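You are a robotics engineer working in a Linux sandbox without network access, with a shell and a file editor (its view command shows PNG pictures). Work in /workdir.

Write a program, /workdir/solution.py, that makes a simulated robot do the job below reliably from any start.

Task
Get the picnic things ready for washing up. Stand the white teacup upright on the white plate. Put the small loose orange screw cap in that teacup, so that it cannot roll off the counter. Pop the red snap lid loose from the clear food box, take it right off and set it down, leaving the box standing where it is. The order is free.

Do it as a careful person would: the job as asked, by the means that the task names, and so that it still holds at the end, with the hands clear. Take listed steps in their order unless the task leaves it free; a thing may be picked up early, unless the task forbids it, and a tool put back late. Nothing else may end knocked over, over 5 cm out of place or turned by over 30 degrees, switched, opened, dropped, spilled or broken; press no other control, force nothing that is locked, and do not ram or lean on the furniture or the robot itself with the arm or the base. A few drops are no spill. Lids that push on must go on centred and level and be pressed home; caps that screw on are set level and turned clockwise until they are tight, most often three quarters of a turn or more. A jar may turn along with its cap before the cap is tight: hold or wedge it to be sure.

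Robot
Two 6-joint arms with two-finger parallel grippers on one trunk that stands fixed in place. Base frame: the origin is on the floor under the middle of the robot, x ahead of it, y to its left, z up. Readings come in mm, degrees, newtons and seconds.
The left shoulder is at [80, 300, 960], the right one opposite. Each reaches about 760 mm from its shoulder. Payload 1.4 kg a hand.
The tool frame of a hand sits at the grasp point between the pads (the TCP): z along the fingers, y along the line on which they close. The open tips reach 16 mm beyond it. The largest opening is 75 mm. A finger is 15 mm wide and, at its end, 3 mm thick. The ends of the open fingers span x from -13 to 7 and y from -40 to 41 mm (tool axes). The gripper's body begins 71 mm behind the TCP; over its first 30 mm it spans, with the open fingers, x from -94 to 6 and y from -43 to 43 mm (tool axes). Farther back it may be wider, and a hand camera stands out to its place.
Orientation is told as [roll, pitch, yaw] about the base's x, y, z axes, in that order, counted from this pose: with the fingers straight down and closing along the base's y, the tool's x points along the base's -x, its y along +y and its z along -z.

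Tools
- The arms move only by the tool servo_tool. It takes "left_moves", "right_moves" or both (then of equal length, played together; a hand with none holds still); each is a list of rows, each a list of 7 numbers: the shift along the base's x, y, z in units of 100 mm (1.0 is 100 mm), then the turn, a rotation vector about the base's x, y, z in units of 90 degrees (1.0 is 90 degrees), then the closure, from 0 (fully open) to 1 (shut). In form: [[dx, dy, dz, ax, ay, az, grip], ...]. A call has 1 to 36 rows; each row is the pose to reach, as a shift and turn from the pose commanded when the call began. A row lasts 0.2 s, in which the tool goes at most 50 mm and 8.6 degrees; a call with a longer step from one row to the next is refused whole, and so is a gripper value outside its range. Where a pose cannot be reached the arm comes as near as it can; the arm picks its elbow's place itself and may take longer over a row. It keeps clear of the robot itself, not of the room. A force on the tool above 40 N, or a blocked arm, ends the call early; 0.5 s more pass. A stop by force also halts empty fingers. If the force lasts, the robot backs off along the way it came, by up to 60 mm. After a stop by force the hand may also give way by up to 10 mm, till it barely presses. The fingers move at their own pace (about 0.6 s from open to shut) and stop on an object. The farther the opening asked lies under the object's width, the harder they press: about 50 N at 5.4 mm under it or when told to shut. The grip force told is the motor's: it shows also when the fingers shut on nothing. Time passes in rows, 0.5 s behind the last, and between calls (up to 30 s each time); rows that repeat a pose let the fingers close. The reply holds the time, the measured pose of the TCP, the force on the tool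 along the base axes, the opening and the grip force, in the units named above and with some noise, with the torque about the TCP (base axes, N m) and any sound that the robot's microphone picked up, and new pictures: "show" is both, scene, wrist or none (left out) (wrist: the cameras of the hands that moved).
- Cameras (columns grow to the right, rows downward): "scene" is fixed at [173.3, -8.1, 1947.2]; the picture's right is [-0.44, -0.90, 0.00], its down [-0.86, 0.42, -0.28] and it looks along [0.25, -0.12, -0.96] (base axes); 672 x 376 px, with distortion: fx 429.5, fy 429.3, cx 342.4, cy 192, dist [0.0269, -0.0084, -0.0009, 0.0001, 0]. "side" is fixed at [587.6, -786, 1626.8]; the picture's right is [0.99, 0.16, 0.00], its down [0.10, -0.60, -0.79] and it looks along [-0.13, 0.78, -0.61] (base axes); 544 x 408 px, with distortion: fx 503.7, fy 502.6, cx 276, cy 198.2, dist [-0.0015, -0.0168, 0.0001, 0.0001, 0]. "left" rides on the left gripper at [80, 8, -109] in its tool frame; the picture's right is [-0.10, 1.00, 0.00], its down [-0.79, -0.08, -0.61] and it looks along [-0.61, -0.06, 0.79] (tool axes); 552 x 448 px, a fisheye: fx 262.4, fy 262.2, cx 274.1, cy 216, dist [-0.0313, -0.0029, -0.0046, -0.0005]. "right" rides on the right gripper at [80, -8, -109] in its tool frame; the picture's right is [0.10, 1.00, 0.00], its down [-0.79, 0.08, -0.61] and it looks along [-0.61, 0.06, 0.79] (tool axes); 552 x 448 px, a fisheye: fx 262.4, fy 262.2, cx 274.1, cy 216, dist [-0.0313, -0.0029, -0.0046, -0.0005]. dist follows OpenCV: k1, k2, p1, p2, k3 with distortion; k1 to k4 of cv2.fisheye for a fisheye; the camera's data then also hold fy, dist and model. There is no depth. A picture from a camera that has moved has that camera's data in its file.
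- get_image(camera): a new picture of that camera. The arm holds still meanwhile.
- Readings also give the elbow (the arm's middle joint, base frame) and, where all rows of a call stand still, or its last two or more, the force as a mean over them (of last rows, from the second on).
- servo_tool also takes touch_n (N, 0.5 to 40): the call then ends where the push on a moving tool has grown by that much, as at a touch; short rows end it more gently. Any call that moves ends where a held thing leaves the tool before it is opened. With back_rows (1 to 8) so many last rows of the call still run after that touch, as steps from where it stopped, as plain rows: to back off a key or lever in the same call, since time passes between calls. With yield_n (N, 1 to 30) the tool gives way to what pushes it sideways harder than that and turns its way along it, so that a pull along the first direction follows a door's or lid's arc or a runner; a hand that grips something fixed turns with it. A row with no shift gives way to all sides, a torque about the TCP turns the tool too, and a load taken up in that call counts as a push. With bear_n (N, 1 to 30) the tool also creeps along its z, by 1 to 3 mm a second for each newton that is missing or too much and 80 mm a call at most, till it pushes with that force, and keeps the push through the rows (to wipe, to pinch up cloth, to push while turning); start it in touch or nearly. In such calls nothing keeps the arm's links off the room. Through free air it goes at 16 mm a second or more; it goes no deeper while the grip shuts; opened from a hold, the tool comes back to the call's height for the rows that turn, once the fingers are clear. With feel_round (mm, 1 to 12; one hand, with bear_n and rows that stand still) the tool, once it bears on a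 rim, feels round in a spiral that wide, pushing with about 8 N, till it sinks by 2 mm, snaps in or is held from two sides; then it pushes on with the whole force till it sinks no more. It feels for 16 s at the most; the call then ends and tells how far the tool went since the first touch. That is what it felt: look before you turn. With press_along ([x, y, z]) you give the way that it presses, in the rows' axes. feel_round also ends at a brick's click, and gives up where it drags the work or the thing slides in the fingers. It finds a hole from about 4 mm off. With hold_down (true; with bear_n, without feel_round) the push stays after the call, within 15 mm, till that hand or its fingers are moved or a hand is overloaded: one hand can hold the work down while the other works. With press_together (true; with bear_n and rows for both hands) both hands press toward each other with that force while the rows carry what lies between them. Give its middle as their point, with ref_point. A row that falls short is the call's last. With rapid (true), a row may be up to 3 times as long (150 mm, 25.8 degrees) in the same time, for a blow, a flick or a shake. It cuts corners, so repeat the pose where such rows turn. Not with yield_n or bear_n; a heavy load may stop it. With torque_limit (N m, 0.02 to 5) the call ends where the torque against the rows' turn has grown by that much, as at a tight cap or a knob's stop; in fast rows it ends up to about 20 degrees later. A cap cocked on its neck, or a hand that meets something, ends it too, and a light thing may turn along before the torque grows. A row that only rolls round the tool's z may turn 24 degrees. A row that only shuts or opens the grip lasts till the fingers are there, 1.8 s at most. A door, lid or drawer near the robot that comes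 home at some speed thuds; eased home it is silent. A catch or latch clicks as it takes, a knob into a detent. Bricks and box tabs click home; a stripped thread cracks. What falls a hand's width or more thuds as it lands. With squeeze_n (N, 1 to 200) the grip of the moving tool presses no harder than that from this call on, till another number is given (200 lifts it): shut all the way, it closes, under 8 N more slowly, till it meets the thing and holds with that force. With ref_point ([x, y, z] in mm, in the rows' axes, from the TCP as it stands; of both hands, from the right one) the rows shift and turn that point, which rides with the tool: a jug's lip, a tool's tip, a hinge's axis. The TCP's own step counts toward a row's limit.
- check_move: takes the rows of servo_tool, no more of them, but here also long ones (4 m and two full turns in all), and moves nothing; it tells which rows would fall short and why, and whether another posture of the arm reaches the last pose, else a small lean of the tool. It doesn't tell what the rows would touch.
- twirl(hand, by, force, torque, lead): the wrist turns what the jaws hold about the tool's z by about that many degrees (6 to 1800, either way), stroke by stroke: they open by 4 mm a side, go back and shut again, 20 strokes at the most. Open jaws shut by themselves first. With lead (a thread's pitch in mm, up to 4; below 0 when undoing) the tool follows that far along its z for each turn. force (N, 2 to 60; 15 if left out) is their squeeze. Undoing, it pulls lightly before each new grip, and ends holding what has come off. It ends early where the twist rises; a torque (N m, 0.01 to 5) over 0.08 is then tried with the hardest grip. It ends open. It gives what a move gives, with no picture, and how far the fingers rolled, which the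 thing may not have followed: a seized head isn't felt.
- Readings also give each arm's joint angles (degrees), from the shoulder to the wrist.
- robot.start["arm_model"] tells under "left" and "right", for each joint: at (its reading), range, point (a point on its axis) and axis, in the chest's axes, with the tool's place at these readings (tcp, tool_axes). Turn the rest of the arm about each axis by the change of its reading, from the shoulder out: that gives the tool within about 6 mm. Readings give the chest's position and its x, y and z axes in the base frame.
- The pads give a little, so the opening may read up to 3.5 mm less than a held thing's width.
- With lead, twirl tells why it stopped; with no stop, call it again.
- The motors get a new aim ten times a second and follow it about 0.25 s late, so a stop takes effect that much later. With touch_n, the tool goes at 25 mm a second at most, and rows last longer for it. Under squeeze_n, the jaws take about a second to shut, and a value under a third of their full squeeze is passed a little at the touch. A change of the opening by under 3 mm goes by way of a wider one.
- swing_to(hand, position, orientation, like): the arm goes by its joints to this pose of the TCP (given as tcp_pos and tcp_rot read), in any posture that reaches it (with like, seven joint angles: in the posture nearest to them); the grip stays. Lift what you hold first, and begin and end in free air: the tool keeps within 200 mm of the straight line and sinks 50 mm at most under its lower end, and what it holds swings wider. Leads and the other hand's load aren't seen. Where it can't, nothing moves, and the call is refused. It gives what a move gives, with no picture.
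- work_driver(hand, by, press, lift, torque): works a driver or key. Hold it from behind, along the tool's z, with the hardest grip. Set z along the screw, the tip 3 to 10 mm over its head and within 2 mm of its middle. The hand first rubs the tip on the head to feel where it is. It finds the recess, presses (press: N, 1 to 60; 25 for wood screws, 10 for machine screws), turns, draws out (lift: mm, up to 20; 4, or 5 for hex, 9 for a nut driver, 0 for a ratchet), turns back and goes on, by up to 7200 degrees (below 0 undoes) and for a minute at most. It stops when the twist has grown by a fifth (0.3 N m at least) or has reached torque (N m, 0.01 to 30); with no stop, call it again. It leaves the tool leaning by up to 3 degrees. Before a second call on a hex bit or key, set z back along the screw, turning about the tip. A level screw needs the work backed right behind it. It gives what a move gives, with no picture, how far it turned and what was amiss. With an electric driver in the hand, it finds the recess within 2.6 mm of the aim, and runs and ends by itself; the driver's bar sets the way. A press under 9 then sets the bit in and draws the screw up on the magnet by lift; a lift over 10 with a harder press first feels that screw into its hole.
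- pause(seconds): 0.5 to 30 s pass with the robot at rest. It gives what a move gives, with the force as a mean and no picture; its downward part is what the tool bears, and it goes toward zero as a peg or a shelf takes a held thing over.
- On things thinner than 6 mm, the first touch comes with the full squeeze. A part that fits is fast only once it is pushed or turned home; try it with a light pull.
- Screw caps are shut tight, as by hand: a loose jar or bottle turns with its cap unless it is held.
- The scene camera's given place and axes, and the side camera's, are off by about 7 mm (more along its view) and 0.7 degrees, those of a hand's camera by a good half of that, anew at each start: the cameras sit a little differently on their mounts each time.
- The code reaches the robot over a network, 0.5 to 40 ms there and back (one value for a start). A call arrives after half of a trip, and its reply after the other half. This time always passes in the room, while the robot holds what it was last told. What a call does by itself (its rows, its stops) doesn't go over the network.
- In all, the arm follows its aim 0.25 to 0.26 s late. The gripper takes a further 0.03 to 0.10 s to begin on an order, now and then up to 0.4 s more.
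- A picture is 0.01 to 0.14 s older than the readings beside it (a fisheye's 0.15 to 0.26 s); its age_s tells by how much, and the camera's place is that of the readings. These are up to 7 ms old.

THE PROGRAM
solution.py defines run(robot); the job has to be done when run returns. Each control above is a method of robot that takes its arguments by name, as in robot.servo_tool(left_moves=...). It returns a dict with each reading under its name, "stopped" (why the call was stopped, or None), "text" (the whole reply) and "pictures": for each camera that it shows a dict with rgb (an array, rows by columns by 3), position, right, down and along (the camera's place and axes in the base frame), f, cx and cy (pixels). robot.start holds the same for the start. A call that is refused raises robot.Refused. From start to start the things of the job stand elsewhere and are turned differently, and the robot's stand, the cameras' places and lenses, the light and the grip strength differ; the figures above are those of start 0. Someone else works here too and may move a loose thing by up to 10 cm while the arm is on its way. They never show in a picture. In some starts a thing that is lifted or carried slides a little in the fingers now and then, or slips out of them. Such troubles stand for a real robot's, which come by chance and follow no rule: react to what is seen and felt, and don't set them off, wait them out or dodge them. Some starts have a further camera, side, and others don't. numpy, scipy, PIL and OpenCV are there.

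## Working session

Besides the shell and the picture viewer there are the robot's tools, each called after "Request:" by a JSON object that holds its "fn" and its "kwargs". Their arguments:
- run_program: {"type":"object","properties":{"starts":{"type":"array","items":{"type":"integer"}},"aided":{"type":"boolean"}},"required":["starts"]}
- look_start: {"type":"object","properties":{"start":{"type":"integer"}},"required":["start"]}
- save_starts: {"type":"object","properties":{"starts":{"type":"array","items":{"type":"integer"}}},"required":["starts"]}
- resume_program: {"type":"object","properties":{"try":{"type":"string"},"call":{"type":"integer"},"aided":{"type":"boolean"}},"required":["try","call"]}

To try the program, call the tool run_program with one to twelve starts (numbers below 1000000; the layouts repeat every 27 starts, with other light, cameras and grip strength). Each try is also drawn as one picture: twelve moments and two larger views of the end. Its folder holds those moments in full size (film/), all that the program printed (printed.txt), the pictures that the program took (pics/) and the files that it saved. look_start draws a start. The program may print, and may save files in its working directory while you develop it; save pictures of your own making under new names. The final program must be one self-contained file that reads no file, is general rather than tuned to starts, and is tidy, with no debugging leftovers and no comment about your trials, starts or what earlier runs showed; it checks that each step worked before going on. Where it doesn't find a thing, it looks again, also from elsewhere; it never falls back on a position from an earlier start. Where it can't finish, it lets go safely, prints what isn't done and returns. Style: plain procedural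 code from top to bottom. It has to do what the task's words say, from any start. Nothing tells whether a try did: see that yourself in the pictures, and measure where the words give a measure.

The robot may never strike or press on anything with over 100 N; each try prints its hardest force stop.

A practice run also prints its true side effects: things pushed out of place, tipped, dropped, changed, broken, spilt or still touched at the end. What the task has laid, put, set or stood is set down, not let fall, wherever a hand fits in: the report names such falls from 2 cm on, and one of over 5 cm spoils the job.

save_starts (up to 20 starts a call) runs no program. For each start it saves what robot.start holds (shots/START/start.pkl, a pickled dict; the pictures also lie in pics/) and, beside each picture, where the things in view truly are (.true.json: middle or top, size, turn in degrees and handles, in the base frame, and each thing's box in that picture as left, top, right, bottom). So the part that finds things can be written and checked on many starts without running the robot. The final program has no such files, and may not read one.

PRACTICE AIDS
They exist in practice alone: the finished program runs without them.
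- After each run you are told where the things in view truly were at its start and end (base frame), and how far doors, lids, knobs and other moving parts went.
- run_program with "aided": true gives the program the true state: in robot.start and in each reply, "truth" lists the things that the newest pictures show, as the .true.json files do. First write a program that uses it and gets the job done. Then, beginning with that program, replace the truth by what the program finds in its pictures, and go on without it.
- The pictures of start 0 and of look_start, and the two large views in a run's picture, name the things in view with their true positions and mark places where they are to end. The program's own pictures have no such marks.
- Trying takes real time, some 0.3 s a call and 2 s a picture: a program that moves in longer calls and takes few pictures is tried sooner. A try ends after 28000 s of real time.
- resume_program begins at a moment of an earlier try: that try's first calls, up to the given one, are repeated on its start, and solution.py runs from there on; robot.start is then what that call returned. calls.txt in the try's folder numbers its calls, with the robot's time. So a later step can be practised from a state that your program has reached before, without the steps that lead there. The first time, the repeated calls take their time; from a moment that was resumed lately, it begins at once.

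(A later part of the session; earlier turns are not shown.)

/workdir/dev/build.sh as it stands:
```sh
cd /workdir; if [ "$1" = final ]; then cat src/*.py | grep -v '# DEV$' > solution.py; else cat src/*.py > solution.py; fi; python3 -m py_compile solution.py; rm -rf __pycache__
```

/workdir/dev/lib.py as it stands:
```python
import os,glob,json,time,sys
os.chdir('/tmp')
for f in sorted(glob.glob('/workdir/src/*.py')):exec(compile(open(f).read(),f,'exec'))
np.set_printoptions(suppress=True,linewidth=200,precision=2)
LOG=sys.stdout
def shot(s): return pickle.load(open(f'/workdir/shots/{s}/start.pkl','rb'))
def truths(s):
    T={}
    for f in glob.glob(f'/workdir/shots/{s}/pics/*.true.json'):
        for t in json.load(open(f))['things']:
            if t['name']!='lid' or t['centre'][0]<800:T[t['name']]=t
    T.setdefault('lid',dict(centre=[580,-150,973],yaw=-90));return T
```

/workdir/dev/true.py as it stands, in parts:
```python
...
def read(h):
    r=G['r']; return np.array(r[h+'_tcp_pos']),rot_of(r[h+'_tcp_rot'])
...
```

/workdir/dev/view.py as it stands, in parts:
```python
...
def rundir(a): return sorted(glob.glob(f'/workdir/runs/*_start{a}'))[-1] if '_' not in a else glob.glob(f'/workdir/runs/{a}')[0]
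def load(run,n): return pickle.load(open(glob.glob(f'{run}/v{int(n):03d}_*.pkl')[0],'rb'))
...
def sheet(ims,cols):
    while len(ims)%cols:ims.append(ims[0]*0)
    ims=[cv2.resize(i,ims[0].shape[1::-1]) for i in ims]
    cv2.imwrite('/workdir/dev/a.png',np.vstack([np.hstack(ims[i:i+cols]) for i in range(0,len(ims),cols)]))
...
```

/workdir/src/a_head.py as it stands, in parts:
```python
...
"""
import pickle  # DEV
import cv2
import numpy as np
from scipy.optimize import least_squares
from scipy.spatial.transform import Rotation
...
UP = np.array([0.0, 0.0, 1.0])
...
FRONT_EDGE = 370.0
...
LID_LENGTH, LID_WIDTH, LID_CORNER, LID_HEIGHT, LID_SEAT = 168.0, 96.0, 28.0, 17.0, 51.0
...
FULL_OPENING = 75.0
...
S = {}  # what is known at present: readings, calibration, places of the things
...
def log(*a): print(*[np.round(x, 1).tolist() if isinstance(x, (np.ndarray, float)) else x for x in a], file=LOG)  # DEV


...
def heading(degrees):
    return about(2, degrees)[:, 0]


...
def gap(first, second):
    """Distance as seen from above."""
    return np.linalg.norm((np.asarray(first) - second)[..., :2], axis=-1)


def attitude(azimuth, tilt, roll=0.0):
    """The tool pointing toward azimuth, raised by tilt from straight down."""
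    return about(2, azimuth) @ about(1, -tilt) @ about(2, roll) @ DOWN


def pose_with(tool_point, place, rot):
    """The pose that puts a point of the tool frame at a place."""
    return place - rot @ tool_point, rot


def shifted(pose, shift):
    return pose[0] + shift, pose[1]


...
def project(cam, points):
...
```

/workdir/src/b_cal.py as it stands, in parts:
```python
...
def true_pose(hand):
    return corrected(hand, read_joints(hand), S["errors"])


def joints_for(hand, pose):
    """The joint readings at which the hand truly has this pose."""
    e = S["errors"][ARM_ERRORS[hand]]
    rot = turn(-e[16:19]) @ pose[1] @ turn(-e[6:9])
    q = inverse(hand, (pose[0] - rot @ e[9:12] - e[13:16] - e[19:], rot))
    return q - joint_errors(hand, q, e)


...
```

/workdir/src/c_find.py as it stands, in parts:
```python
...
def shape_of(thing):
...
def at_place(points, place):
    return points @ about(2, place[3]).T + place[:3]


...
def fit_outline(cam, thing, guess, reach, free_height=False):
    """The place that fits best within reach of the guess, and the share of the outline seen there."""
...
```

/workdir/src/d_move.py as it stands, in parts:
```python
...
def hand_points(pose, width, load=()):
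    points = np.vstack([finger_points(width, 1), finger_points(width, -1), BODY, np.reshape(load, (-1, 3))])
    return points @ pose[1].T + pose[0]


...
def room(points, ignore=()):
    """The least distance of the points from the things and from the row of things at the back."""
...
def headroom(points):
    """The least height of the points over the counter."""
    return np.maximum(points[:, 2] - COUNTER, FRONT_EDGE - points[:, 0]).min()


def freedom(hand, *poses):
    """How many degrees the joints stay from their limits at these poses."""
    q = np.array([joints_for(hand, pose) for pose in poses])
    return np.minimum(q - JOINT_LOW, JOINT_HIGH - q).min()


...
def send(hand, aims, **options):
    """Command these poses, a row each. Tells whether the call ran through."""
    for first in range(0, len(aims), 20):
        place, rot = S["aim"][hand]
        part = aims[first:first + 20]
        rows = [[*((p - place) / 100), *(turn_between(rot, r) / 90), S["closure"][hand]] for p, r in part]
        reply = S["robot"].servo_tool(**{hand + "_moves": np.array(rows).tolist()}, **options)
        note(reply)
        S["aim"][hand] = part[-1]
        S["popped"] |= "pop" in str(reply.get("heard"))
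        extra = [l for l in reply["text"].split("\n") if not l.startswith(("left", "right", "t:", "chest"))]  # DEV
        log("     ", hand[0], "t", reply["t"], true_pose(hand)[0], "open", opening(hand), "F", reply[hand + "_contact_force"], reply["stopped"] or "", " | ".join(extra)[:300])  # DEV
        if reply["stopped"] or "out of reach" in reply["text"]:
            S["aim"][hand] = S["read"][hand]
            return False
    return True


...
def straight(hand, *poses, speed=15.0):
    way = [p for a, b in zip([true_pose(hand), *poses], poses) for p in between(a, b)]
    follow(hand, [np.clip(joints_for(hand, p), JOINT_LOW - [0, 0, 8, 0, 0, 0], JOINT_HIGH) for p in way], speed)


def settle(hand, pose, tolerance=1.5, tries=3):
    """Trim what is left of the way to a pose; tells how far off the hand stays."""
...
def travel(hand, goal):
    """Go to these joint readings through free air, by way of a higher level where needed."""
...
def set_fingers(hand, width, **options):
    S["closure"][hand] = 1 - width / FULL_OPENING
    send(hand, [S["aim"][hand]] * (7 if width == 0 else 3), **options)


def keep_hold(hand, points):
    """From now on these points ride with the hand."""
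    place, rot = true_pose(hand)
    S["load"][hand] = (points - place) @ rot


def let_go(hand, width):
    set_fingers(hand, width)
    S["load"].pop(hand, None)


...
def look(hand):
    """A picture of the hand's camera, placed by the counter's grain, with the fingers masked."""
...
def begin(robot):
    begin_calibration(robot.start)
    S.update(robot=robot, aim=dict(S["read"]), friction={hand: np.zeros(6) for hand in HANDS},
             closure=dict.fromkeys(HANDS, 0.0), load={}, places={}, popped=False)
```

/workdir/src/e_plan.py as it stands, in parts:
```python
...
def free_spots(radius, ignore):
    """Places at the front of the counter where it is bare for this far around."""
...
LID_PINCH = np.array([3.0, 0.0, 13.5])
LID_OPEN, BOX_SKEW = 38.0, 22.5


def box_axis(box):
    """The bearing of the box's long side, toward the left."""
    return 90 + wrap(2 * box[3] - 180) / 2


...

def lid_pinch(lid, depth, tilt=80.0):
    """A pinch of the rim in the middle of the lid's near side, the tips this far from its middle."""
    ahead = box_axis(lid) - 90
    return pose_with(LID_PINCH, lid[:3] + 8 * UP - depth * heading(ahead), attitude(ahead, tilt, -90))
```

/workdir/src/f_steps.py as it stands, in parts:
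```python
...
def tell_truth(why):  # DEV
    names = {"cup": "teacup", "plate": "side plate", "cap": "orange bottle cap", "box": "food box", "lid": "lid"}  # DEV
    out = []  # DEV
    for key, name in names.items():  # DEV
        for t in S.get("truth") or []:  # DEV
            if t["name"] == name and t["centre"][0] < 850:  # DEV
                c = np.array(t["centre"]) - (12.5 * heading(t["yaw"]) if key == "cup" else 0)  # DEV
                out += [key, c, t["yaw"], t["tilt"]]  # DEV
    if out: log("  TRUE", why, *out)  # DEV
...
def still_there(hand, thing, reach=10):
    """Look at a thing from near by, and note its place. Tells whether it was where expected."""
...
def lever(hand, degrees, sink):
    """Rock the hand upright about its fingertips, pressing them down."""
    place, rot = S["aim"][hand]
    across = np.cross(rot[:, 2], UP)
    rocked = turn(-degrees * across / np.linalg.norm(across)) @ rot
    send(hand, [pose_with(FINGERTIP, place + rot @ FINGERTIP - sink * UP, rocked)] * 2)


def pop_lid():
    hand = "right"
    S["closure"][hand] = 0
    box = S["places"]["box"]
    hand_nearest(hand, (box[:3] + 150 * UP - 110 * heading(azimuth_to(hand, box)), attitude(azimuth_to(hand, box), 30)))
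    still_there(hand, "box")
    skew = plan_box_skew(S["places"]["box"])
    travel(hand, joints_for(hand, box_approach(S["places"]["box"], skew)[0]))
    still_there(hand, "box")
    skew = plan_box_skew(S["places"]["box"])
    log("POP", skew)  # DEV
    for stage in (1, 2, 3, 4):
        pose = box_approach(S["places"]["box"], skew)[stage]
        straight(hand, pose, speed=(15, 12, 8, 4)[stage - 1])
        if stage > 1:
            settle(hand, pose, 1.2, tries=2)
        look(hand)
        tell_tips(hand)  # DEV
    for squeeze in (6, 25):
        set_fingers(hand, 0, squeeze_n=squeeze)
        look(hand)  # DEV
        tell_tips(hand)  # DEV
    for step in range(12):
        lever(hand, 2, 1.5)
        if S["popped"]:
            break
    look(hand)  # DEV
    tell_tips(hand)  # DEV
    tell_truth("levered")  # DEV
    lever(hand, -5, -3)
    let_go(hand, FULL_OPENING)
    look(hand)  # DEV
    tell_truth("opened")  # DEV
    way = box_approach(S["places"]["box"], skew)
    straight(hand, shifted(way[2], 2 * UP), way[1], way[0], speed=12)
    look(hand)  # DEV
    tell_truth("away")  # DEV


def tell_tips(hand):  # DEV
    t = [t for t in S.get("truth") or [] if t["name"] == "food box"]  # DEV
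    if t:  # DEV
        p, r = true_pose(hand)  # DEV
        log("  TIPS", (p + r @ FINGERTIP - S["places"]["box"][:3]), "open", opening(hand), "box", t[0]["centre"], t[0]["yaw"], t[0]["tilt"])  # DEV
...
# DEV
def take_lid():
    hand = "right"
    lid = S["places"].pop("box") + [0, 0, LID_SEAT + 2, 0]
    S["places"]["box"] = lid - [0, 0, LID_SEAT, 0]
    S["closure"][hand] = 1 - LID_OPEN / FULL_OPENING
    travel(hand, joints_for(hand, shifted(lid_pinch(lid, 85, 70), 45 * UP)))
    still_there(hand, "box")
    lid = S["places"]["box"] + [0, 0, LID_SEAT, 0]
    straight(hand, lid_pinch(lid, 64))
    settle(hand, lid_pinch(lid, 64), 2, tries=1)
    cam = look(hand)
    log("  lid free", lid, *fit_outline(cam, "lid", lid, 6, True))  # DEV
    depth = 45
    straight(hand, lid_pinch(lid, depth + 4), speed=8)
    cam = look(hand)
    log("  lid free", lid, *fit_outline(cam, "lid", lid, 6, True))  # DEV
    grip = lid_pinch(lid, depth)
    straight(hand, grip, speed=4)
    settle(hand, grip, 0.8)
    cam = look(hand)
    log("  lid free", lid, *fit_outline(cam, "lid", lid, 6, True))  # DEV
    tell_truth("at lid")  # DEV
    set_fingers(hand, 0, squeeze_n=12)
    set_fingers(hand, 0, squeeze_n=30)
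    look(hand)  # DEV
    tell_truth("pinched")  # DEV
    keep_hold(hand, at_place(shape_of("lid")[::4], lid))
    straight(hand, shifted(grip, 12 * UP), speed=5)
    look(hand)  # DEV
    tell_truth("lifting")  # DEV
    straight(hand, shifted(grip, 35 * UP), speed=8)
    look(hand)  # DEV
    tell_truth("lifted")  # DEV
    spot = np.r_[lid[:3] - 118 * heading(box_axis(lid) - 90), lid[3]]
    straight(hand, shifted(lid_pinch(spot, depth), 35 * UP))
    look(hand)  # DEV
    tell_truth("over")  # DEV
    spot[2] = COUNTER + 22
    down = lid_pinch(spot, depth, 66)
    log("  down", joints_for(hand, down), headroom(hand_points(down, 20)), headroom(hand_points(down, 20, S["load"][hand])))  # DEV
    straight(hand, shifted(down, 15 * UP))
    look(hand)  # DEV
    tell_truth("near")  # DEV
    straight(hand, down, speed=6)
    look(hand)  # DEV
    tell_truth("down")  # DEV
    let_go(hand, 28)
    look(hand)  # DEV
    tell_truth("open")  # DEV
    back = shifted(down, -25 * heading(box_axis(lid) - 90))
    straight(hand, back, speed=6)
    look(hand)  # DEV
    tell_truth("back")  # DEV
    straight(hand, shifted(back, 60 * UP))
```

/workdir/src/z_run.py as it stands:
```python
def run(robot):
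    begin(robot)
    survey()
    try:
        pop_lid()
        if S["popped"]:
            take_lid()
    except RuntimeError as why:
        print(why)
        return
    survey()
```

View /workdir/dev/a.png

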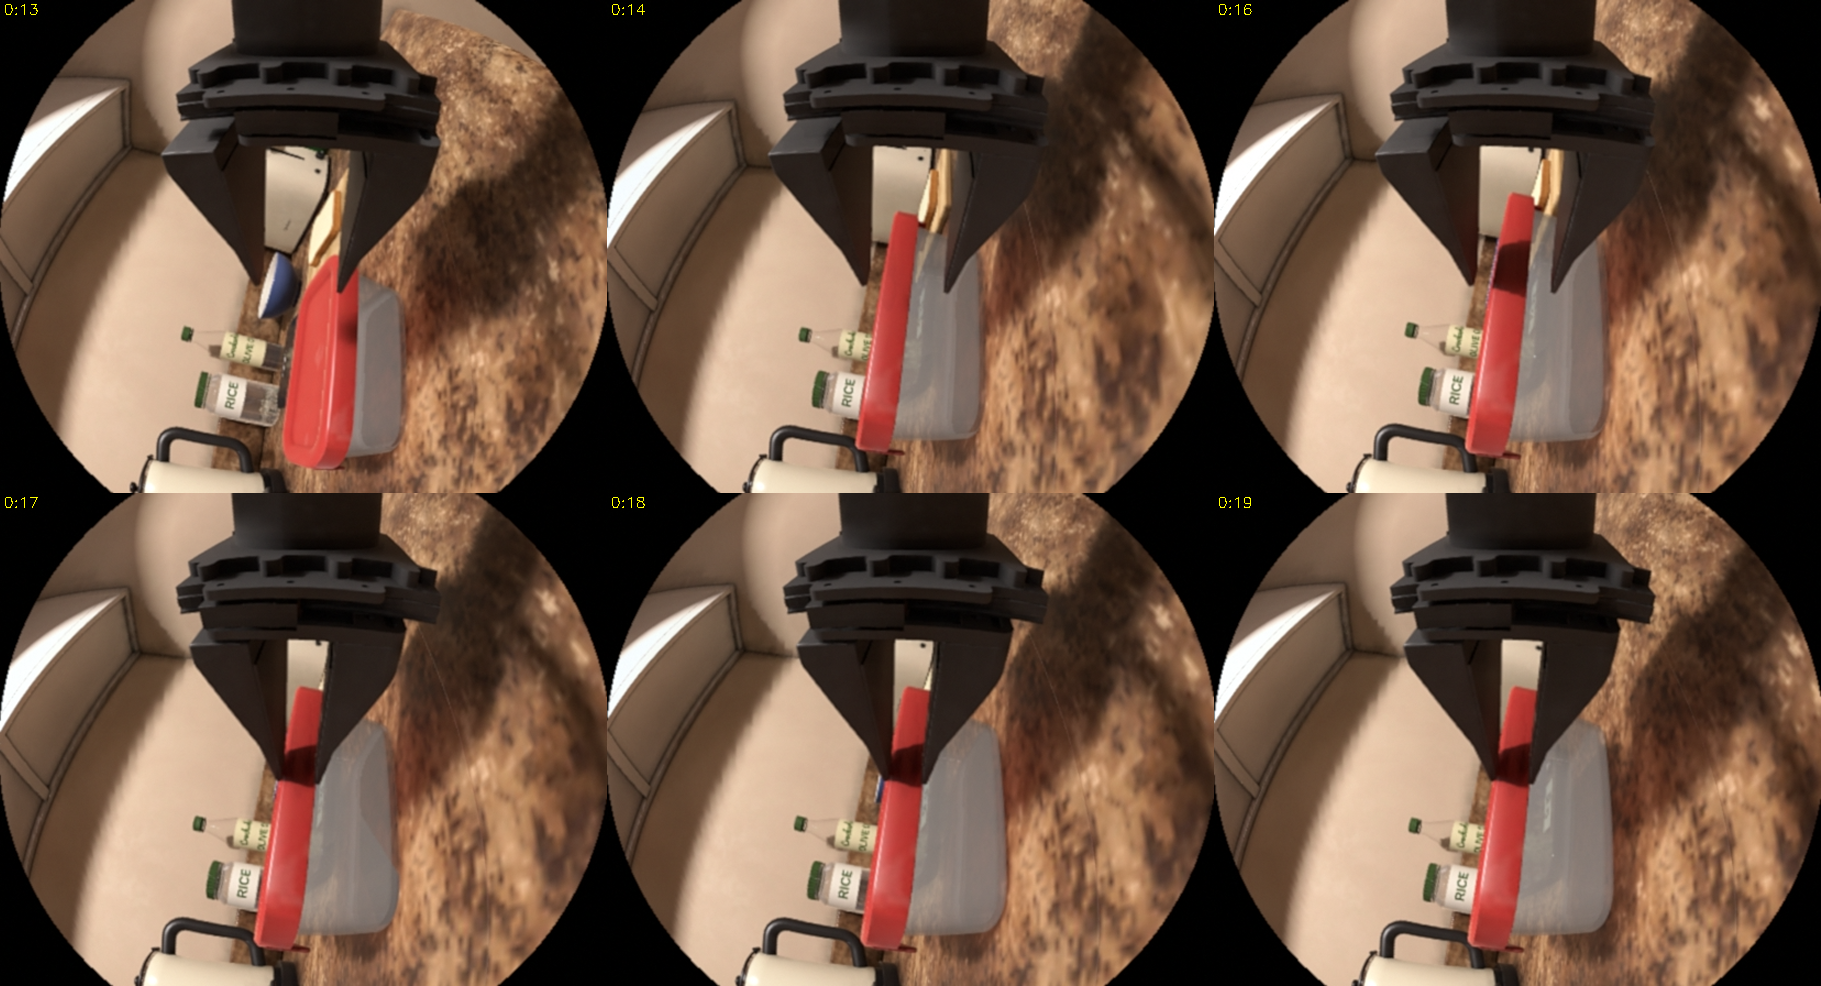

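```bash
cd /workdir; cat > dev/t23.py <<'E'
exec(open('/workdir/dev/view.py').read().split("if __name__")[0])
run=rundir('026*_start0');ims=[]
for n in (2,3,12,13,14,20):
    d=load(run,n);c=d['cam'];b=d['places']['box']+[0,0,59,0]
    if n==20:b=np.array([460,-250,1010,0])
    u=project(c,b[:3]+[0,70 if n in(14,20) else 0,0]);r=(60 if n in(14,20) else 120)
    im=cv2.getRectSubPix(c['rgb'][:,:,::-1].copy(),(2*r,2*r),tuple(map(float,u)))[::-1,::-1]
    ims.append(cv2.resize(im,(560,560),interpolation=cv2.INTER_CUBIC))
sheet(ims,3)
E
python3 dev/t23.py
```

```text
(no output)
```

View /workdir/dev/a.png

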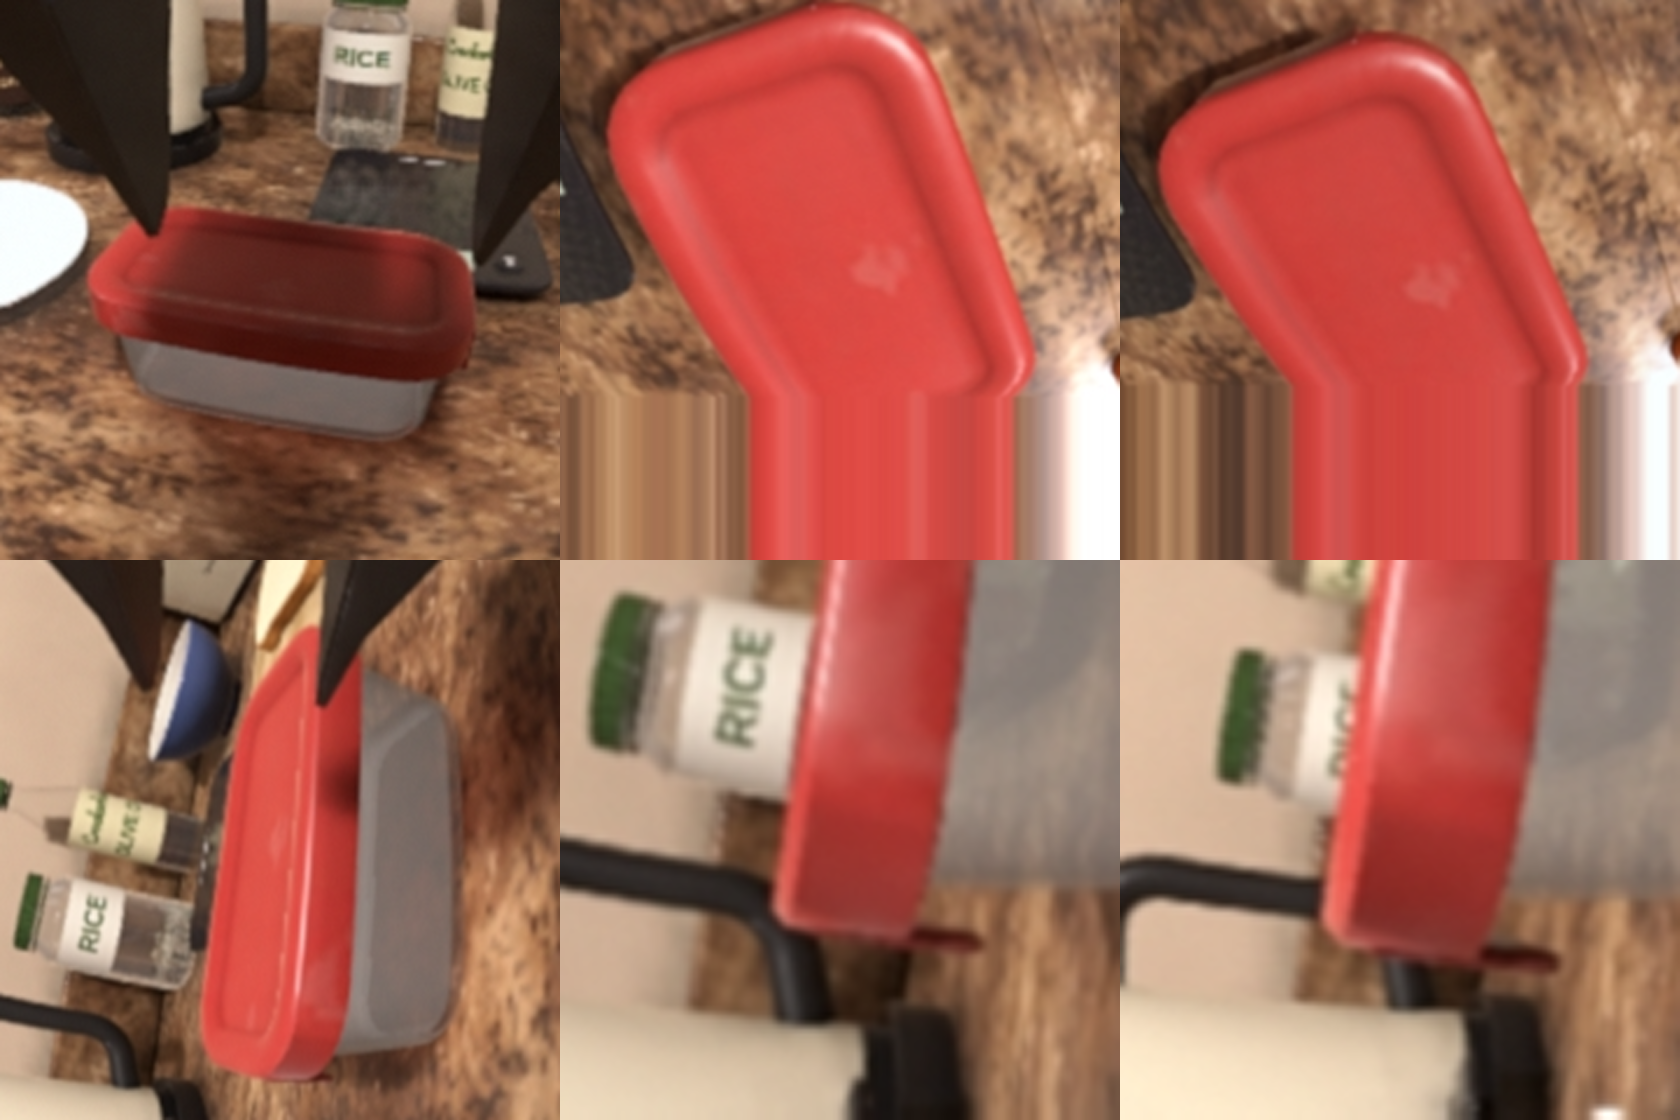

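```bash
cd /workdir; python3 - <<'E'
p='src/d_move.py';s=open(p).read()
s=s.replace('''        S["popped"] |= "pop" in str(reply.get("heard"))
''','''        for sound in re.findall("pop|snap", str(reply.get("heard"))):
            S["latched"] = sound == "snap"
''').replace('popped=False','latched=True')
open(p,'w').write(s)
p='src/a_head.py';s=open(p).read()
s=s.replace('import pickle  # DEV\n','import pickle  # DEV\nimport re\n\n')
open(p,'w').write(s)

p='src/e_plan.py';s=open(p).read()
a=s.index('def lid_pinch')
s=s[:a]+'''def lid_pinch(lid, depth, tilt=PINCH_TILT):
    """A pinch in the middle of the lid's near side, the tips this far from the lid's middle.

    The hand is held high, so that the lower finger lifts the rim before the upper one can press it home.
    """
    ahead = box_axis(lid) - 90
    return pose_with(LID_PINCH, lid[:3] + 12.5 * UP - depth * heading(ahead), attitude(ahead, tilt, -90))


def plan_lid_setting(box):
    """The nearest free place for the lid in front of the box."""
    ahead, plans = heading(box_axis(box) - 90), []
    for spot in free_spots(LID_WIDTH / 2 + 6, []):
        spot[3] = box[3]
        if (box - spot)[:3] @ ahead > LID_WIDTH + 10 and gap(spot, box) < 330:
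            down = lid_pinch(spot + [0, 0, 15, 0], PINCH_DEPTH, SETTING_TILT)
            free = freedom("right", down, shifted(down, -25 * ahead))
            lying = at_place(shape_of("lid")[:48], spot)
            clear = min(room(lying), room(hand_points(down, LID_OPEN)), lying[:, 0].min() - FRONT_EDGE - 12)
            if free > 2 and clear > 8:
                plans.append((gap(spot, box) + 6 * max(0, 20 - clear) + 5 * max(0, 8 - free), spot))
    if not plans:
        raise RuntimeError("no free place for the lid")
    return min(plans, key=lambda plan: plan[0])[1]


'''
s=s.replace('LID_OPEN, BOX_SKEW = 38.0, 22.5\n','LID_OPEN, BOX_SKEW = 40.0, 22.5\nPINCH_DEPTH, PINCH_TILT, SETTING_TILT = 45.0, 80.0, 68.0\n')
open(p,'w').write(s)

p='src/f_steps.py';s=open(p).read()
a=s.index('def take_lid')
s=s[:a]+'''def take_lid():
    hand = "right"
    S["closure"][hand] = 1 - LID_OPEN / FULL_OPENING
    lid = S["places"]["box"] + [0, 0, LID_SEAT + 2, 0]
    travel(hand, joints_for(hand, shifted(lid_pinch(lid, 85, 70), 40 * UP)))
    still_there(hand, "box")
    spot = plan_lid_setting(S["places"]["box"])
    lid = S["places"]["box"] + [0, 0, LID_SEAT + 2, 0]
    depth = PINCH_DEPTH
    for stand_off, speed in ((18, 15), (4, 8), (0, 4)):
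        pose = lid_pinch(lid, depth + stand_off)
        straight(hand, pose, speed=speed)
        if not stand_off:
            settle(hand, pose, 0.8)
        cam = look(hand)
        lid, share = fit_outline(cam, "lid", lid, 6, True)
        log("  lid free", lid, share * 100, "tip", true_pose(hand)[0] + true_pose(hand)[1] @ LID_PINCH - lid[:3])  # DEV
    grip = lid_pinch(lid, depth)
    tell_truth("at lid")  # DEV
    set_fingers(hand, 0, squeeze_n=12)
    set_fingers(hand, 0, squeeze_n=30)
    look(hand)  # DEV
    tell_truth("pinched")  # DEV
    keep_hold(hand, at_place(shape_of("lid")[::4], lid + [0, 0, 4, 0]))
    straight(hand, shifted(grip, 22 * UP), speed=6)
    look(hand)  # DEV
    tell_truth("lifted")  # DEV
    spot[3] = lid[3]
    down = lid_pinch(spot + [0, 0, 12, 0], depth, SETTING_TILT)
    ahead = heading(box_axis(lid) - 90)
    clear = shifted(grip, 22 * UP + (down[0] - grip[0]) @ ahead * ahead)
    log("  spot", spot, joints_for(hand, down), headroom(hand_points(down, 20)), headroom(hand_points(down, 20, S["load"][hand])))  # DEV
    straight(hand, clear, shifted(down, 28 * UP))
    look(hand)  # DEV
    tell_truth("near")  # DEV
    straight(hand, down, speed=6)
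    look(hand)  # DEV
    tell_truth("down")  # DEV
    let_go(hand, 26)
    look(hand)  # DEV
    tell_truth("open")  # DEV
    back = shifted(down, -22 * ahead)
    straight(hand, back, speed=6)
    look(hand)  # DEV
    tell_truth("back")  # DEV
    straight(hand, shifted(back, 60 * UP))
    S["places"]["lid"] = spot


'''
s=s.replace('if S["popped"]:','if not S["latched"]:')
open(p,'w').write(s)
p='src/z_run.py';s=open(p).read()
s=s.replace('if S["popped"]:','if not S["latched"]:').replace('''    try:
''','''    S["places"].pop("cap", None)
    try:
''')
open(p,'w').write(s)
E
cat > dev/lg.sh <<'E'
cd /workdir; R=$(ls -d runs/*_start$1|tail -1); echo $R; cat $R/printed.txt | tail -8; grep -v "${2:-^    try\|^    guess\|picture\|settled\|  look }" $R/log.txt | sed 's/scene \[.*//; s/\.0\([],  ]\)/\1/g; s/stopped in row[^|]*stopped in row/stopped in row/' | cut -c1-${3:-200}
E
sh dev/build.sh
```

```text
(no output)
```

Request:
{"fn": "run_program", "kwargs": {"starts": [0], "aided": true}}

```text
start 0: the program ran to its end; ended at 53 s after 36 calls; force stops 0; side effects: none; picture: runs/027_start0/film.png
truly, at the start (base frame, mm): teacup middle [444.0, 112.0, 945.0], turned -178.0 degrees; side plate middle [620.0, -10.0, 924.0], turned -90.0 degrees; orange bottle cap middle [481.0, -83.0, 922.0], turned 51.0 degrees; food box middle [580.0, -250.0, 944.0], turned -90.0 degrees; blue snack bag middle [482.0, 606.0, 940.0], turned 166.0 degrees; lid middle [580.0, -250.0, 973.0], turned -90.0 degrees; towel drawer middle [629.0, 399.0, 783.0], slid to -0.0 (shut 0.0, open 450.0)
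truly, at the end (base frame, mm): teacup middle [444.0, 112.0, 945.0], turned -178.0 degrees; side plate middle [620.0, -10.0, 924.0], turned -90.0 degrees; orange bottle cap middle [481.0, -83.0, 922.0], turned 51.0 degrees; food box middle [582.0, -249.0, 944.0], turned -90.0 degrees; blue snack bag middle [482.0, 606.0, 940.0], turned 166.0 degrees; lid middle [582.0, -249.0, 973.0], turned -90.0 degrees
truly, parts that move: towel drawer slides from 0 (shut) to 450 (open) mm: -0 at the start, -0 to -0 on the way, -0 at the end; kitchen scale tare button slides from 0 (shut) to 2 (open) mm: -0 at the start, -0 to -0 on the way, -0 at the end; kettle switch turns from 0 (shut) to 14 (open) degrees: 0 at the start, 0 to 0 on the way, 0 at the end; toaster cancel button slides from 0 (shut) to 2 (open) mm: -0 at the start, -0 to -0 on the way, -0 at the end; plate drawer slides from 0 (shut) to 450 (open) mm: 0 at the start, 0 to 0 on the way, 0 at the end; toaster browning dial turns from 0 (shut) to 250 (open) degrees: 100 at the start, 100 to 100 on the way, 100 at the end
```

```bash
cd /workdir; sh dev/lg.sh 0 "" 400| sed 's/cup \[.*cap [^b]*box/box/;s/plate \[.*cap [^b]*box/box/;s/cup \[[^b]*box/box/;s/plate \[[^b]*box/box/' | awk '/heard: pop/{f=1} f'
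```

```text
      r t 40.4 [565.3, -312.3, 934] open 70.1 F [-8.5, 3.1, -1.4]  heard: pop
  TIPS [-4.2, -47.9, 12.6] open 70.1 box [580, -253, 945] -90 1
  TRUE levered box [580, -253, 945] -90 1 lid [581, -252, 974] -90 1
      r t 41.8 [566.3, -310.4, 931.9] open 69.9 F [2.5, -0.9, 2.2]  heard: snap
      r t 43.1 [566.1, -310.9, 931.9] open 75 F [-0.7, 0.5, 0.1]  
  TRUE opened box [582, -249, 944] -90 0 lid [582, -249, 973] -90 0
      r t 48.2 [539.8, -369.2, 1008] open 75 F [4.3, -1.9, -0.6]  
  TRUE away box [582, -249, 944] -90 0 lid [582, -249, 973] -90 0
   travel right lift 0 spare 3 to [-42, 2, 91, 82, 90, 0]
      r t 53.4 [245.7, -457.4, 1022.6] open 75 F [3.2, -1.2, 2.1]  
  survey plate [614, -13.5, 914, 0]
  survey cup [450.7, 108.7, 914, -176]
  survey cap None
  survey box [576.9, -252.3, 914, 90.2]
  TRUE survey box [582, -249, 944] -90 0 lid [582, -249, 973] -90 0
```

```bash
cd /workdir; sh dev/lg.sh 0 "" 400| sed 's/cup \[.*cap [^b]*box/box/;s/plate \[.*cap [^b]*box/box/;s/cup \[[^b]*box/box/;s/plate \[[^b]*box/box/' | awk '/^POP/{f=1} f' | head -40; cat runs/027_start0/calls.txt | cut -c1-150 | tail -22; tail -30 runs/019_start0/printed.txt | cut -c1-220
```

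```text
POP 22.5
      r t 20.2 [546.6, -358.3, 940.6] open 75.1 F [-5, 2.8, -1.4]  
  TIPS [-21.5, -90.5, 19.8] open 75.1 box [580, -250, 944] -90 0
      r t 22.2 [555.8, -337.2, 928.9] open 75.1 F [4.1, -2.7, 0]  
      r t 23.1 [555.8, -336.9, 928.6] open 75.1 F [7.5, -4.1, 2.6]  
      r t 24.1 [555.2, -336, 929] open 75.1 F [5.4, -3.6, 0]  
  TIPS [-13.3, -70.3, 7.7] open 75.1 box [580, -250, 944] -90 0
      r t 26 [559.9, -319, 928.5] open 75.1 F [5.5, -3.4, 0.4]  
      r t 27 [561.2, -320.1, 930] open 75.1 F [-2.8, 1.4, -1.6]  
  TIPS [-8.9, -53.2, 9.2] open 75.1 box [580, -250, 944] -90 0
      r t 29.5 [564.6, -310.6, 930.1] open 75.1 F [-4.6, 1.4, -0.9]  
      r t 30.5 [564.3, -311.3, 930.7] open 75.1 F [-2.5, 0.2, -0.3]  
      r t 31.4 [564.4, -311.7, 930.8] open 75.1 F [0.8, -0.6, 0.6]  
  TIPS [-4.4, -45.3, 11.6] open 75.1 box [580, -250, 944] -90 0
      r t 34.2 [564.4, -311.4, 931.7] open 71.2 F [-6.2, 2.3, -0.5]  
  TIPS [-4.5, -45.1, 11.4] open 71.2 box [580, -250, 944] -90 0
      r t 36.6 [564.8, -311.2, 932.1] open 70.5 F [-5.8, 2.3, 0.1]  
  TIPS [-4.4, -45.1, 11.7] open 70.5 box [580, -250, 944] -90 0
      r t 38 [565.2, -312.3, 932.8] open 70.5 F [-4.2, 0.5, 0.1]  
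      r t 39.5 [565.3, -312.2, 933.7] open 70.4 F [-6.9, 0.8, -0.3]  
      r t 40.4 [565.3, -312.3, 934] open 70.1 F [-8.5, 3.1, -1.4]  heard: pop
  TIPS [-4.2, -47.9, 12.6] open 70.1 box [580, -253, 945] -90 1
  TRUE levered box [580, -253, 945] -90 1 lid [581, -252, 974] -90 1
      r t 41.8 [566.3, -310.4, 931.9] open 69.9 F [2.5, -0.9, 2.2]  heard: snap
      r t 43.1 [566.1, -310.9, 931.9] open 75 F [-0.7, 0.5, 0.1]  
  TRUE opened box [582, -249, 944] -90 0 lid [582, -249, 973] -90 0
      r t 48.2 [539.8, -369.2, 1008] open 75 F [4.3, -1.9, -0.6]  
  TRUE away box [582, -249, 944] -90 0 lid [582, -249, 973] -90 0
   travel right lift 0 spare 3 to [-42, 2, 91, 82, 90, 0]
      r t 53.4 [245.7, -457.4, 1022.6] open 75 F [3.2, -1.2, 2.1]  
  survey plate [614, -13.5, 914, 0]
  survey cup [450.7, 108.7, 914, -176]
  survey cap None
  survey box [576.9, -252.3, 914, 90.2]
  TRUE survey box [582, -249, 944] -90 0 lid [582, -249, 973] -90 0
15 26.0 s servo_tool
16 27.0 s servo_tool
17 27.0 s get_image
18 29.5 s servo_tool
19 30.5 s servo_tool
20 31.4 s servo_tool
21 31.4 s get_image
22 34.2 s servo_tool
23 34.2 s get_image
24 36.6 s servo_tool
25 36.6 s get_image
26 38.0 s servo_tool
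27 39.5 s servo_tool
28 40.4 s servo_tool
29 40.4 s get_image
30 41.8 s servo_tool
31 43.1 s servo_tool
32 43.2 s get_image
33 48.2 s servo_tool
34 48.2 s get_image
35 53.4 s servo_tool
36 53.4 s get_image
([[-40.1, -28.9, 921.7], [29.5, -56.9, 921.6]], 22, 0) [-1.  2.]
    6 70.6 8.3 ([[-37.6, -29.9, 920.8], [27.9, -56.3, 920.4]], 22, 0) [-1.  3.]
    25 70.2 22.8 ([[-37.3, -30.7, 921.2], [27.7, -57.2, 921.0]], 22, 0) [-1.  3.]
0 [  -0.3   35.4 -112.3] 70.1 [0.08, -0.1, 0.0] ([[-37.6, -30.4, 921.8], [27.3, -56.8, 921.5]], 22, 0) [-1.  2.] False False
1 [  -0.3   34.3 -112. ] 70.1 [0.04, -0.22, 0.09] ([[-37.8, -31.1, 921.1], [27.3, -57.2, 920.8]], 22, 0) [-1.  3.] False False
2 [  -0.2   32.  -111.9] 70.0 [0.09, -0.13, 0.0] ([[-37.0, -31.0, 921.1], [28.0, -57.0, 920.9]], 22, 0) [-2.  3.] False False
3 [-1.000e-01  3.000e+01 -1.117e+02] 69.7 [0.14, -0.09, 0.01] ([[-37.8, -30.7, 920.4], [27.0, -56.4, 920.3]], 22, 0) [-1.  3.] False True
['heard: pop'] ['stopped', 'text', 't', 'chest position', 'chest axes', 'heard', 'truth', 'pictures']
```

```bash
cd /workdir; python3 - <<'E'
p='src/f_steps.py';s=open(p).read()
s=s.replace('''    look(hand)  # DEV
    tell_tips(hand)  # DEV
    tell_truth("levered")  # DEV
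    lever(hand, -5, -3)
    let_go(hand, FULL_OPENING)
''','''    look(hand)  # DEV
    tell_truth("popped")  # DEV
    for step in range(3):
        lever(hand, 2, 0.5)
        look(hand)  # DEV
        tell_tips(hand)  # DEV
        tell_truth("levered")  # DEV
    let_go(hand, FULL_OPENING)
''').replace('''    for squeeze in (6, 25):
        set_fingers(hand, 0, squeeze_n=squeeze)
        look(hand)  # DEV
        tell_tips(hand)  # DEV
''','''    for squeeze in (6, 25):
        set_fingers(hand, 0, squeeze_n=squeeze)
''').replace('''    straight(hand, shifted(way[2], 2 * UP), way[1], way[0], speed=12)
''','''    straight(hand, shifted(true_pose(hand), way[2][0] - way[4][0] + 2 * UP), way[1], way[0], speed=12)
''')
s=s.replace('''    names = {"cup": "teacup", "plate": "side plate", "cap": "orange bottle cap", "box": "food box", "lid": "lid"}  # DEV
''','''    names = {"cup": "teacup", "plate": "side plate", "cap": "orange bottle cap", "box": "food box", "lid": "lid"}  # DEV
    names = {k: v for k, v in names.items() if k in S.get("focus", names)}  # DEV
''').replace('''def pop_lid():
    hand = "right"
''','''def pop_lid():
    hand = "right"
    S["focus"] = "box lid"  # DEV
''')
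open(p,'w').write(s)
E
sh dev/build.sh
```

```text
(no output)
```

Request:
{"fn": "run_program", "kwargs": {"starts": [0,3], "aided": true}}

```text
start 0: the program ran to its end; ended at 98 s after 69 calls; force stops 0; side effects: none; picture: runs/028_start0/film.png
truly, at the start (base frame, mm): teacup middle [444.0, 112.0, 945.0], turned -178.0 degrees; side plate middle [620.0, -10.0, 924.0], turned -90.0 degrees; orange bottle cap middle [481.0, -83.0, 922.0], turned 51.0 degrees; food box middle [580.0, -250.0, 944.0], turned -90.0 degrees; blue snack bag middle [482.0, 606.0, 940.0], turned 166.0 degrees; lid middle [580.0, -250.0, 973.0], turned -90.0 degrees; towel drawer middle [629.0, 399.0, 783.0], slid to -0.0 (shut 0.0, open 450.0)
truly, at the end (base frame, mm): teacup middle [444.0, 112.0, 945.0], turned -178.0 degrees; side plate middle [620.0, -10.0, 924.0], turned -90.0 degrees; orange bottle cap middle [481.0, -83.0, 922.0], turned 51.0 degrees; food box middle [576.0, -243.0, 944.0], turned -90.0 degrees; blue snack bag middle [482.0, 606.0, 940.0], turned 166.0 degrees; lid middle [459.0, -188.0, 927.0], turned -89.0 degrees
truly, parts that move: towel drawer slides from 0 (shut) to 450 (open) mm: -0 at the start, -0 to -0 on the way, -0 at the end; kitchen scale tare button slides from 0 (shut) to 2 (open) mm: -0 at the start, -0 to -0 on the way, -0 at the end; kettle switch turns from 0 (shut) to 14 (open) degrees: 0 at the start, 0 to 0 on the way, 0 at the end; toaster cancel button slides from 0 (shut) to 2 (open) mm: -0 at the start, -0 to -0 on the way, -0 at the end; toaster browning dial turns from 0 (shut) to 250 (open) degrees: 100 at the start, 100 to 100 on the way, 100 at the end; kettle lid turns from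 0 (shut) to 82 (open) degrees: -0 at the start, -0 to -0 on the way, -0 at the end

start 3: the program ran to its end; ended at 98 s after 65 calls; force stops 0; side effects: none; picture: runs/028_start3/film.png
truly, at the start (base frame, mm): teacup middle [607.0, 277.0, 945.0], turned 9.0 degrees; side plate middle [540.0, 109.0, 924.0], turned 91.0 degrees; orange bottle cap middle [496.0, -64.0, 922.0], turned -62.0 degrees; food box middle [580.0, -200.0, 944.0], turned -90.0 degrees; blue snack bag middle [482.0, 656.0, 940.0], turned 166.0 degrees; towel drawer middle [629.0, 449.0, 783.0], slid to -0.0 (shut 0.0, open 450.0); lid middle [580.0, -200.0, 973.0], turned -90.0 degrees
truly, at the end (base frame, mm): teacup middle [607.0, 277.0, 945.0], turned 9.0 degrees; side plate middle [540.0, 109.0, 924.0], turned 91.0 degrees; orange bottle cap middle [505.0, -58.0, 922.0], turned -63.0 degrees; food box middle [578.0, -193.0, 944.0], turned -93.0 degrees; blue snack bag middle [482.0, 656.0, 940.0], turned 166.0 degrees; lid middle [475.0, -157.0, 927.0], turned -92.0 degrees
truly, parts that move: towel drawer slides from 0 (shut) to 450 (open) mm: -0 at the start, -0 to -0 on the way, -0 at the end; kitchen scale tare button slides from 0 (shut) to 2 (open) mm: -0 at the start, -0 to -0 on the way, -0 at the end; kettle switch turns from 0 (shut) to 14 (open) degrees: 0 at the start, 0 to 0 on the way, 0 at the end; toaster cancel button slides from 0 (shut) to 2 (open) mm: -0 at the start, -0 to -0 on the way, -0 at the end; kettle lid turns from 0 (shut) to 82 (open) degrees: -0 at the start, -0 to -0 on the way, -0 at the end
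```

```bash
cd /workdir; for s in 0 3; do sh dev/lg.sh $s "" 170| awk '/heard: pop/{f=1} f'; done
```

```text
      r t 43 [562, -310.5, 935.1] open 67 F [-7.5, 2.1, -0.3]  heard: pop
  TRUE popped box [577, -248, 948] -89 3 lid [577, -246, 976] -89 3
      r t 44.3 [562.4, -312.3, 937] open 66.6 F [1.7, -2.1, 2.1]  
  TIPS [-7.8, -47.3, 13.7] open 66.6 box [577, -248, 948] -88 3
  TRUE levered box [577, -248, 948] -88 3 lid [578, -246, 983] -88 2
      r t 46.1 [560.6, -311.6, 935.5] open 64.5 F [-1.1, -0.2, 1.1]  
  TIPS [-9.8, -47.4, 12.1] open 64.5 box [576, -245, 947] -89 2
  TRUE levered box [576, -245, 947] -89 2 lid [577, -244, 982] -89 3
      r t 48 [559.5, -311.9, 935.6] open 62.4 F [-7.3, 0.5, -0.9]  
  TIPS [-10.7, -47.2, 9.8] open 62.4 box [576, -244, 947] -89 3
  TRUE levered box [576, -244, 947] -89 3 lid [577, -242, 982] -89 4
      r t 49.8 [559.3, -312.9, 930.9] open 74.9 F [0.4, -1.2, 0.6]  
  TRUE opened box [576, -242, 944] -90 0 lid [576, -242, 975] -90 0
      r t 54.8 [540.6, -367.6, 1002.9] open 74.9 F [1.4, 0.2, -1]  
      r t 55.5 [540.6, -367.7, 1003] open 74.9 F [1.8, -0.6, -1.3]  
  TRUE away box [576, -242, 944] -90 0 lid [576, -242, 975] -90 0
   travel right lift 8 spare 3 to [-0.1, -16.1, 143.4, -22.4, 90.1, -90.1]
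      r t 60.6 [475.8, -258.1, 1027.9] open 40 F [-2.9, -1.1, 0.7]  
      r t 61.5 [476.1, -258.4, 1025.2] open 40 F [-0.8, 0, 1]  
  check box [572.9, -243.3, 965, 90] off [-1, 10.5, 0, -0.9] share 94
  TRUE check box [576, -242, 944] -90 0 lid [576, -242, 975] -90 0
  refound box [573, -243.3, 914, 89.9]
      r t 64.1 [496.7, -246.7, 981.5] open 40 F [0.3, -0.4, 2]  
  lid free [569, -242.4, 966.6, 89.6] 88.9 tip [-58.7, -1.4, 12.9]
      r t 65.7 [506.8, -244.5, 981] open 40 F [-4.1, -1.7, 1.6]  
  lid free [569, -242.6, 966.6, 90.5] 87.5 tip [-48.7, 1.1, 12.4]
      r t 67.4 [512.2, -245.6, 982.1] open 40 F [-3.9, 0.5, -1.7]  
      r t 68.3 [511, -245.7, 981.4] open 40 F [0.5, 0.6, 1.9]  
  lid free [569.1, -242.9, 966.6, 90.7] 87.5 tip [-44.8, 1.4, 11.8]
  TRUE at lid box [576, -242, 944] -90 0 lid [576, -242, 975] -90 0
      r t 72.2 [510.8, -244.9, 980] open 16.2 F [-0.2, 1.1, 0.9]  
      r t 74.2 [510.8, -245, 979.9] open 15.7 F [0.1, 0.6, 1]  
  TRUE pinched box [576, -242, 944] -90 0 lid [576, -242, 976] -90 1
      r t 77.2 [510.2, -246.4, 1000] open 15.7 F [0.3, 0.6, -3.8]  
  TRUE lifted box [576, -243, 944] -90 0 lid [576, -244, 996] -90 2
  spot [450, -190, 914, 90.7] [21.1, -23.4, 166.7, -34.4, 70.9, -98.7] 13.2 -0.7
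      r t 82 [392.4, -194.6, 968.5] open 15.7 F [-1.4, -2.5, -1.9]  
      r t 82.9 [391.8, -193.9, 967.1] open 15.7 F [-1.4, -0.7, -2.4]  
  TRUE near box [576, -243, 944] -90 0 lid [455, -193, 951] -90 14
      r t 85.7 [395.6, -191, 949.3] open 15.7 F [0.6, -1.1, 2.4]  
  TRUE down box [576, -243, 944] -90 0 lid [461, -188, 935] -90 12
      r t 87.2 [395.6, -190.8, 948.2] open 26.2 F [-0.4, -0.1, 2.9]  
  TRUE open box [576, -243, 944] -90 0 lid [459, -188, 927] -89 3
      r t 89.8 [369.5, -193.4, 943.4] open 26.2 F [3, 0.1, -0.1]  
  TRUE back box [576, -243, 944] -90 0 lid [459, -188, 927] -89 3
      r t 92.3 [369.8, -194.2, 1002.1] open 26.2 F [1.7, 0.5, -2.8]  
   travel right lift 0 spare 1.9 to [-42, 2, 91, 82, 90, 0]
      r t 96.8 [247.2, -459.5, 1023.2] open 26.2 F [-2.7, 3.9, -3.8]  
      r t 97.7 [246, -461, 1024] open 26.2 F [-1.6, 2.2, -2.2]  
  survey plate [614.4, -12.9, 914, 0]
  survey cup [451.2, 110.2, 914, -176]
  survey cap [474.3, -87.2, 914, 0]
  survey box [440.2, -182.3, 914, 89.7]
  TRUE survey box [576, -243, 944] -90 0 lid [459, -188, 927] -89 3
      r t 43.7 [568.7, -258.4, 931.7] open 69.2 F [-3.6, -0.8, 2.2]  heard: pop
  TRUE popped box [577, -197, 944] -91 0 lid [577, -197, 975] -91 1
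      r t 45.8 [570, -258.4, 932] open 68.3 F [7.6, -1.8, 3.6]  
  TIPS [-6, -43.6, 10.5] open 68.3 box [578, -196, 944] -91 0
  TRUE levered box [578, -196, 944] -91 0 lid [578, -195, 976] -91 1
      r t 47.7 [569, -257.8, 932.9] open 66.8 F [-3.4, 0.2, 1.2]  
  TIPS [-5.5, -43, 9] open 66.8 box [579, -194, 945] -92 0
  TRUE levered box [579, -194, 945] -92 0 lid [579, -193, 976] -92 1
      r t 49.2 [568.6, -258.2, 931.4] open 64.5 F [4.3, -2.3, 3.5]  
  TIPS [-6.9, -44, 7.9] open 64.5 box [579, -193, 945] -92 1
  TRUE levered box [579, -193, 945] -92 1 lid [579, -192, 977] -93 2
      r t 50.9 [567.3, -258.4, 930.6] open 74.9 F [-0.5, -1.2, 4.2]  
  TRUE opened box [579, -192, 944] -93 0 lid [579, -192, 975] -93 0
      r t 55.9 [545.6, -317.4, 1000.6] open 75 F [-0.2, 0.5, -2.5]  
  TRUE away box [579, -192, 944] -93 0 lid [579, -192, 975] -93 0
   travel right lift 8 spare 3 to [10, -9.6, 140, -19.9, 81.2, -94.8]
      r t 61.2 [480.9, -208.1, 1026.6] open 40.3 F [1.1, -0.2, 2.2]  
      r t 62.2 [481.1, -208.3, 1022.8] open 40.3 F [0.1, 1.4, 1.7]  
  check box [583.8, -193.5, 965, 87.2] off [4, 10.2, 0, -3.4] share 100
  TRUE check box [579, -192, 944] -93 0 lid [579, -192, 975] -93 0
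  refound box [583.7, -193.6, 914, 87.2]
      r t 64.9 [505.1, -192.9, 980.6] open 40.3 F [0.3, -1, 3.7]  
  lid free [579.8, -193.7, 966.8, 87.5] 91.7 tip [-61.4, 2.5, 11.4]
      r t 66.6 [514.9, -192.9, 977.2] open 40.3 F [-4.3, -0.3, 1.1]  
  lid free [579.4, -194, 966.8, 87.9] 94.4 tip [-51.2, 4.3, 7.5]
      r t 68.5 [521, -194.9, 981.1] open 40.3 F [-2.9, -1.1, -0.3]  
  lid free [579.4, -193.4, 966.7, 87.9] 94.4 tip [-44.6, 1.1, 11.6]
  TRUE at lid box [579, -192, 944] -93 0 lid [579, -192, 975] -93 0
      r t 72.7 [522.3, -194.9, 979.3] open 16.7 F [-2.2, -0.4, 0.9]  
      r t 74.6 [522.3, -194.8, 979] open 16.3 F [-3.2, -0.2, 0.2]  
  TRUE pinched box [579, -192, 944] -93 0 lid [579, -192, 976] -93 1
      r t 77.5 [520.5, -193.8, 1001.6] open 16.3 F [-0.7, -1.5, -3.2]  
  TRUE lifted box [578, -193, 944] -93 0 lid [578, -193, 998] -93 1
  spot [470, -160, 914, 87.9] [27.4, -7.9, 158.3, -34.9, 63.2, -103.9] 13.2 0.1
      r t 82.2 [411.9, -161.4, 968.9] open 16.3 F [-2.3, -3.1, -0.2]  
  TRUE near box [578, -193, 944] -93 0 lid [467, -159, 953] -93 13
      r t 85 [417.3, -158.5, 957.7] open 16.3 F [0.2, -0.2, 2.4]  
  TRUE down box [578, -193, 944] -93 0 lid [475, -155, 946] -93 10
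      r t 86.7 [415.9, -158.5, 952.2] open 26.3 F [-1.4, -0.2, 1.8]  
  TRUE open box [578, -193, 944] -93 0 lid [475, -157, 927] -92 3
      r t 89.5 [389.8, -159.4, 942.2] open 26.3 F [2.5, 1.5, -0.7]  
  TRUE back box [578, -193, 944] -93 0 lid [475, -157, 927] -92 3
      r t 92.1 [388.6, -160.6, 1003.6] open 26.3 F [0.7, -0.9, -2.2]  
   travel right lift 0 spare 0.2 to [-42, 2, 91, 82, 90, 0]
      r t 96.7 [249.6, -472.8, 1026.3] open 26.3 F [-2.2, 2.6, -3.4]  
      r t 97.6 [247.7, -474.5, 1027.3] open 26.3 F [-0.6, 1.4, -1.9]  
  survey plate [541.2, 108, 914, 0]
  survey cup [594, 274, 914, 8]
  survey cap [505.6, -63.5, 914, 0]
  survey box [476.9, -149.9, 914, 87.1]
  TRUE survey box [578, -193, 944] -93 0 lid [475, -157, 927] -92 3
```

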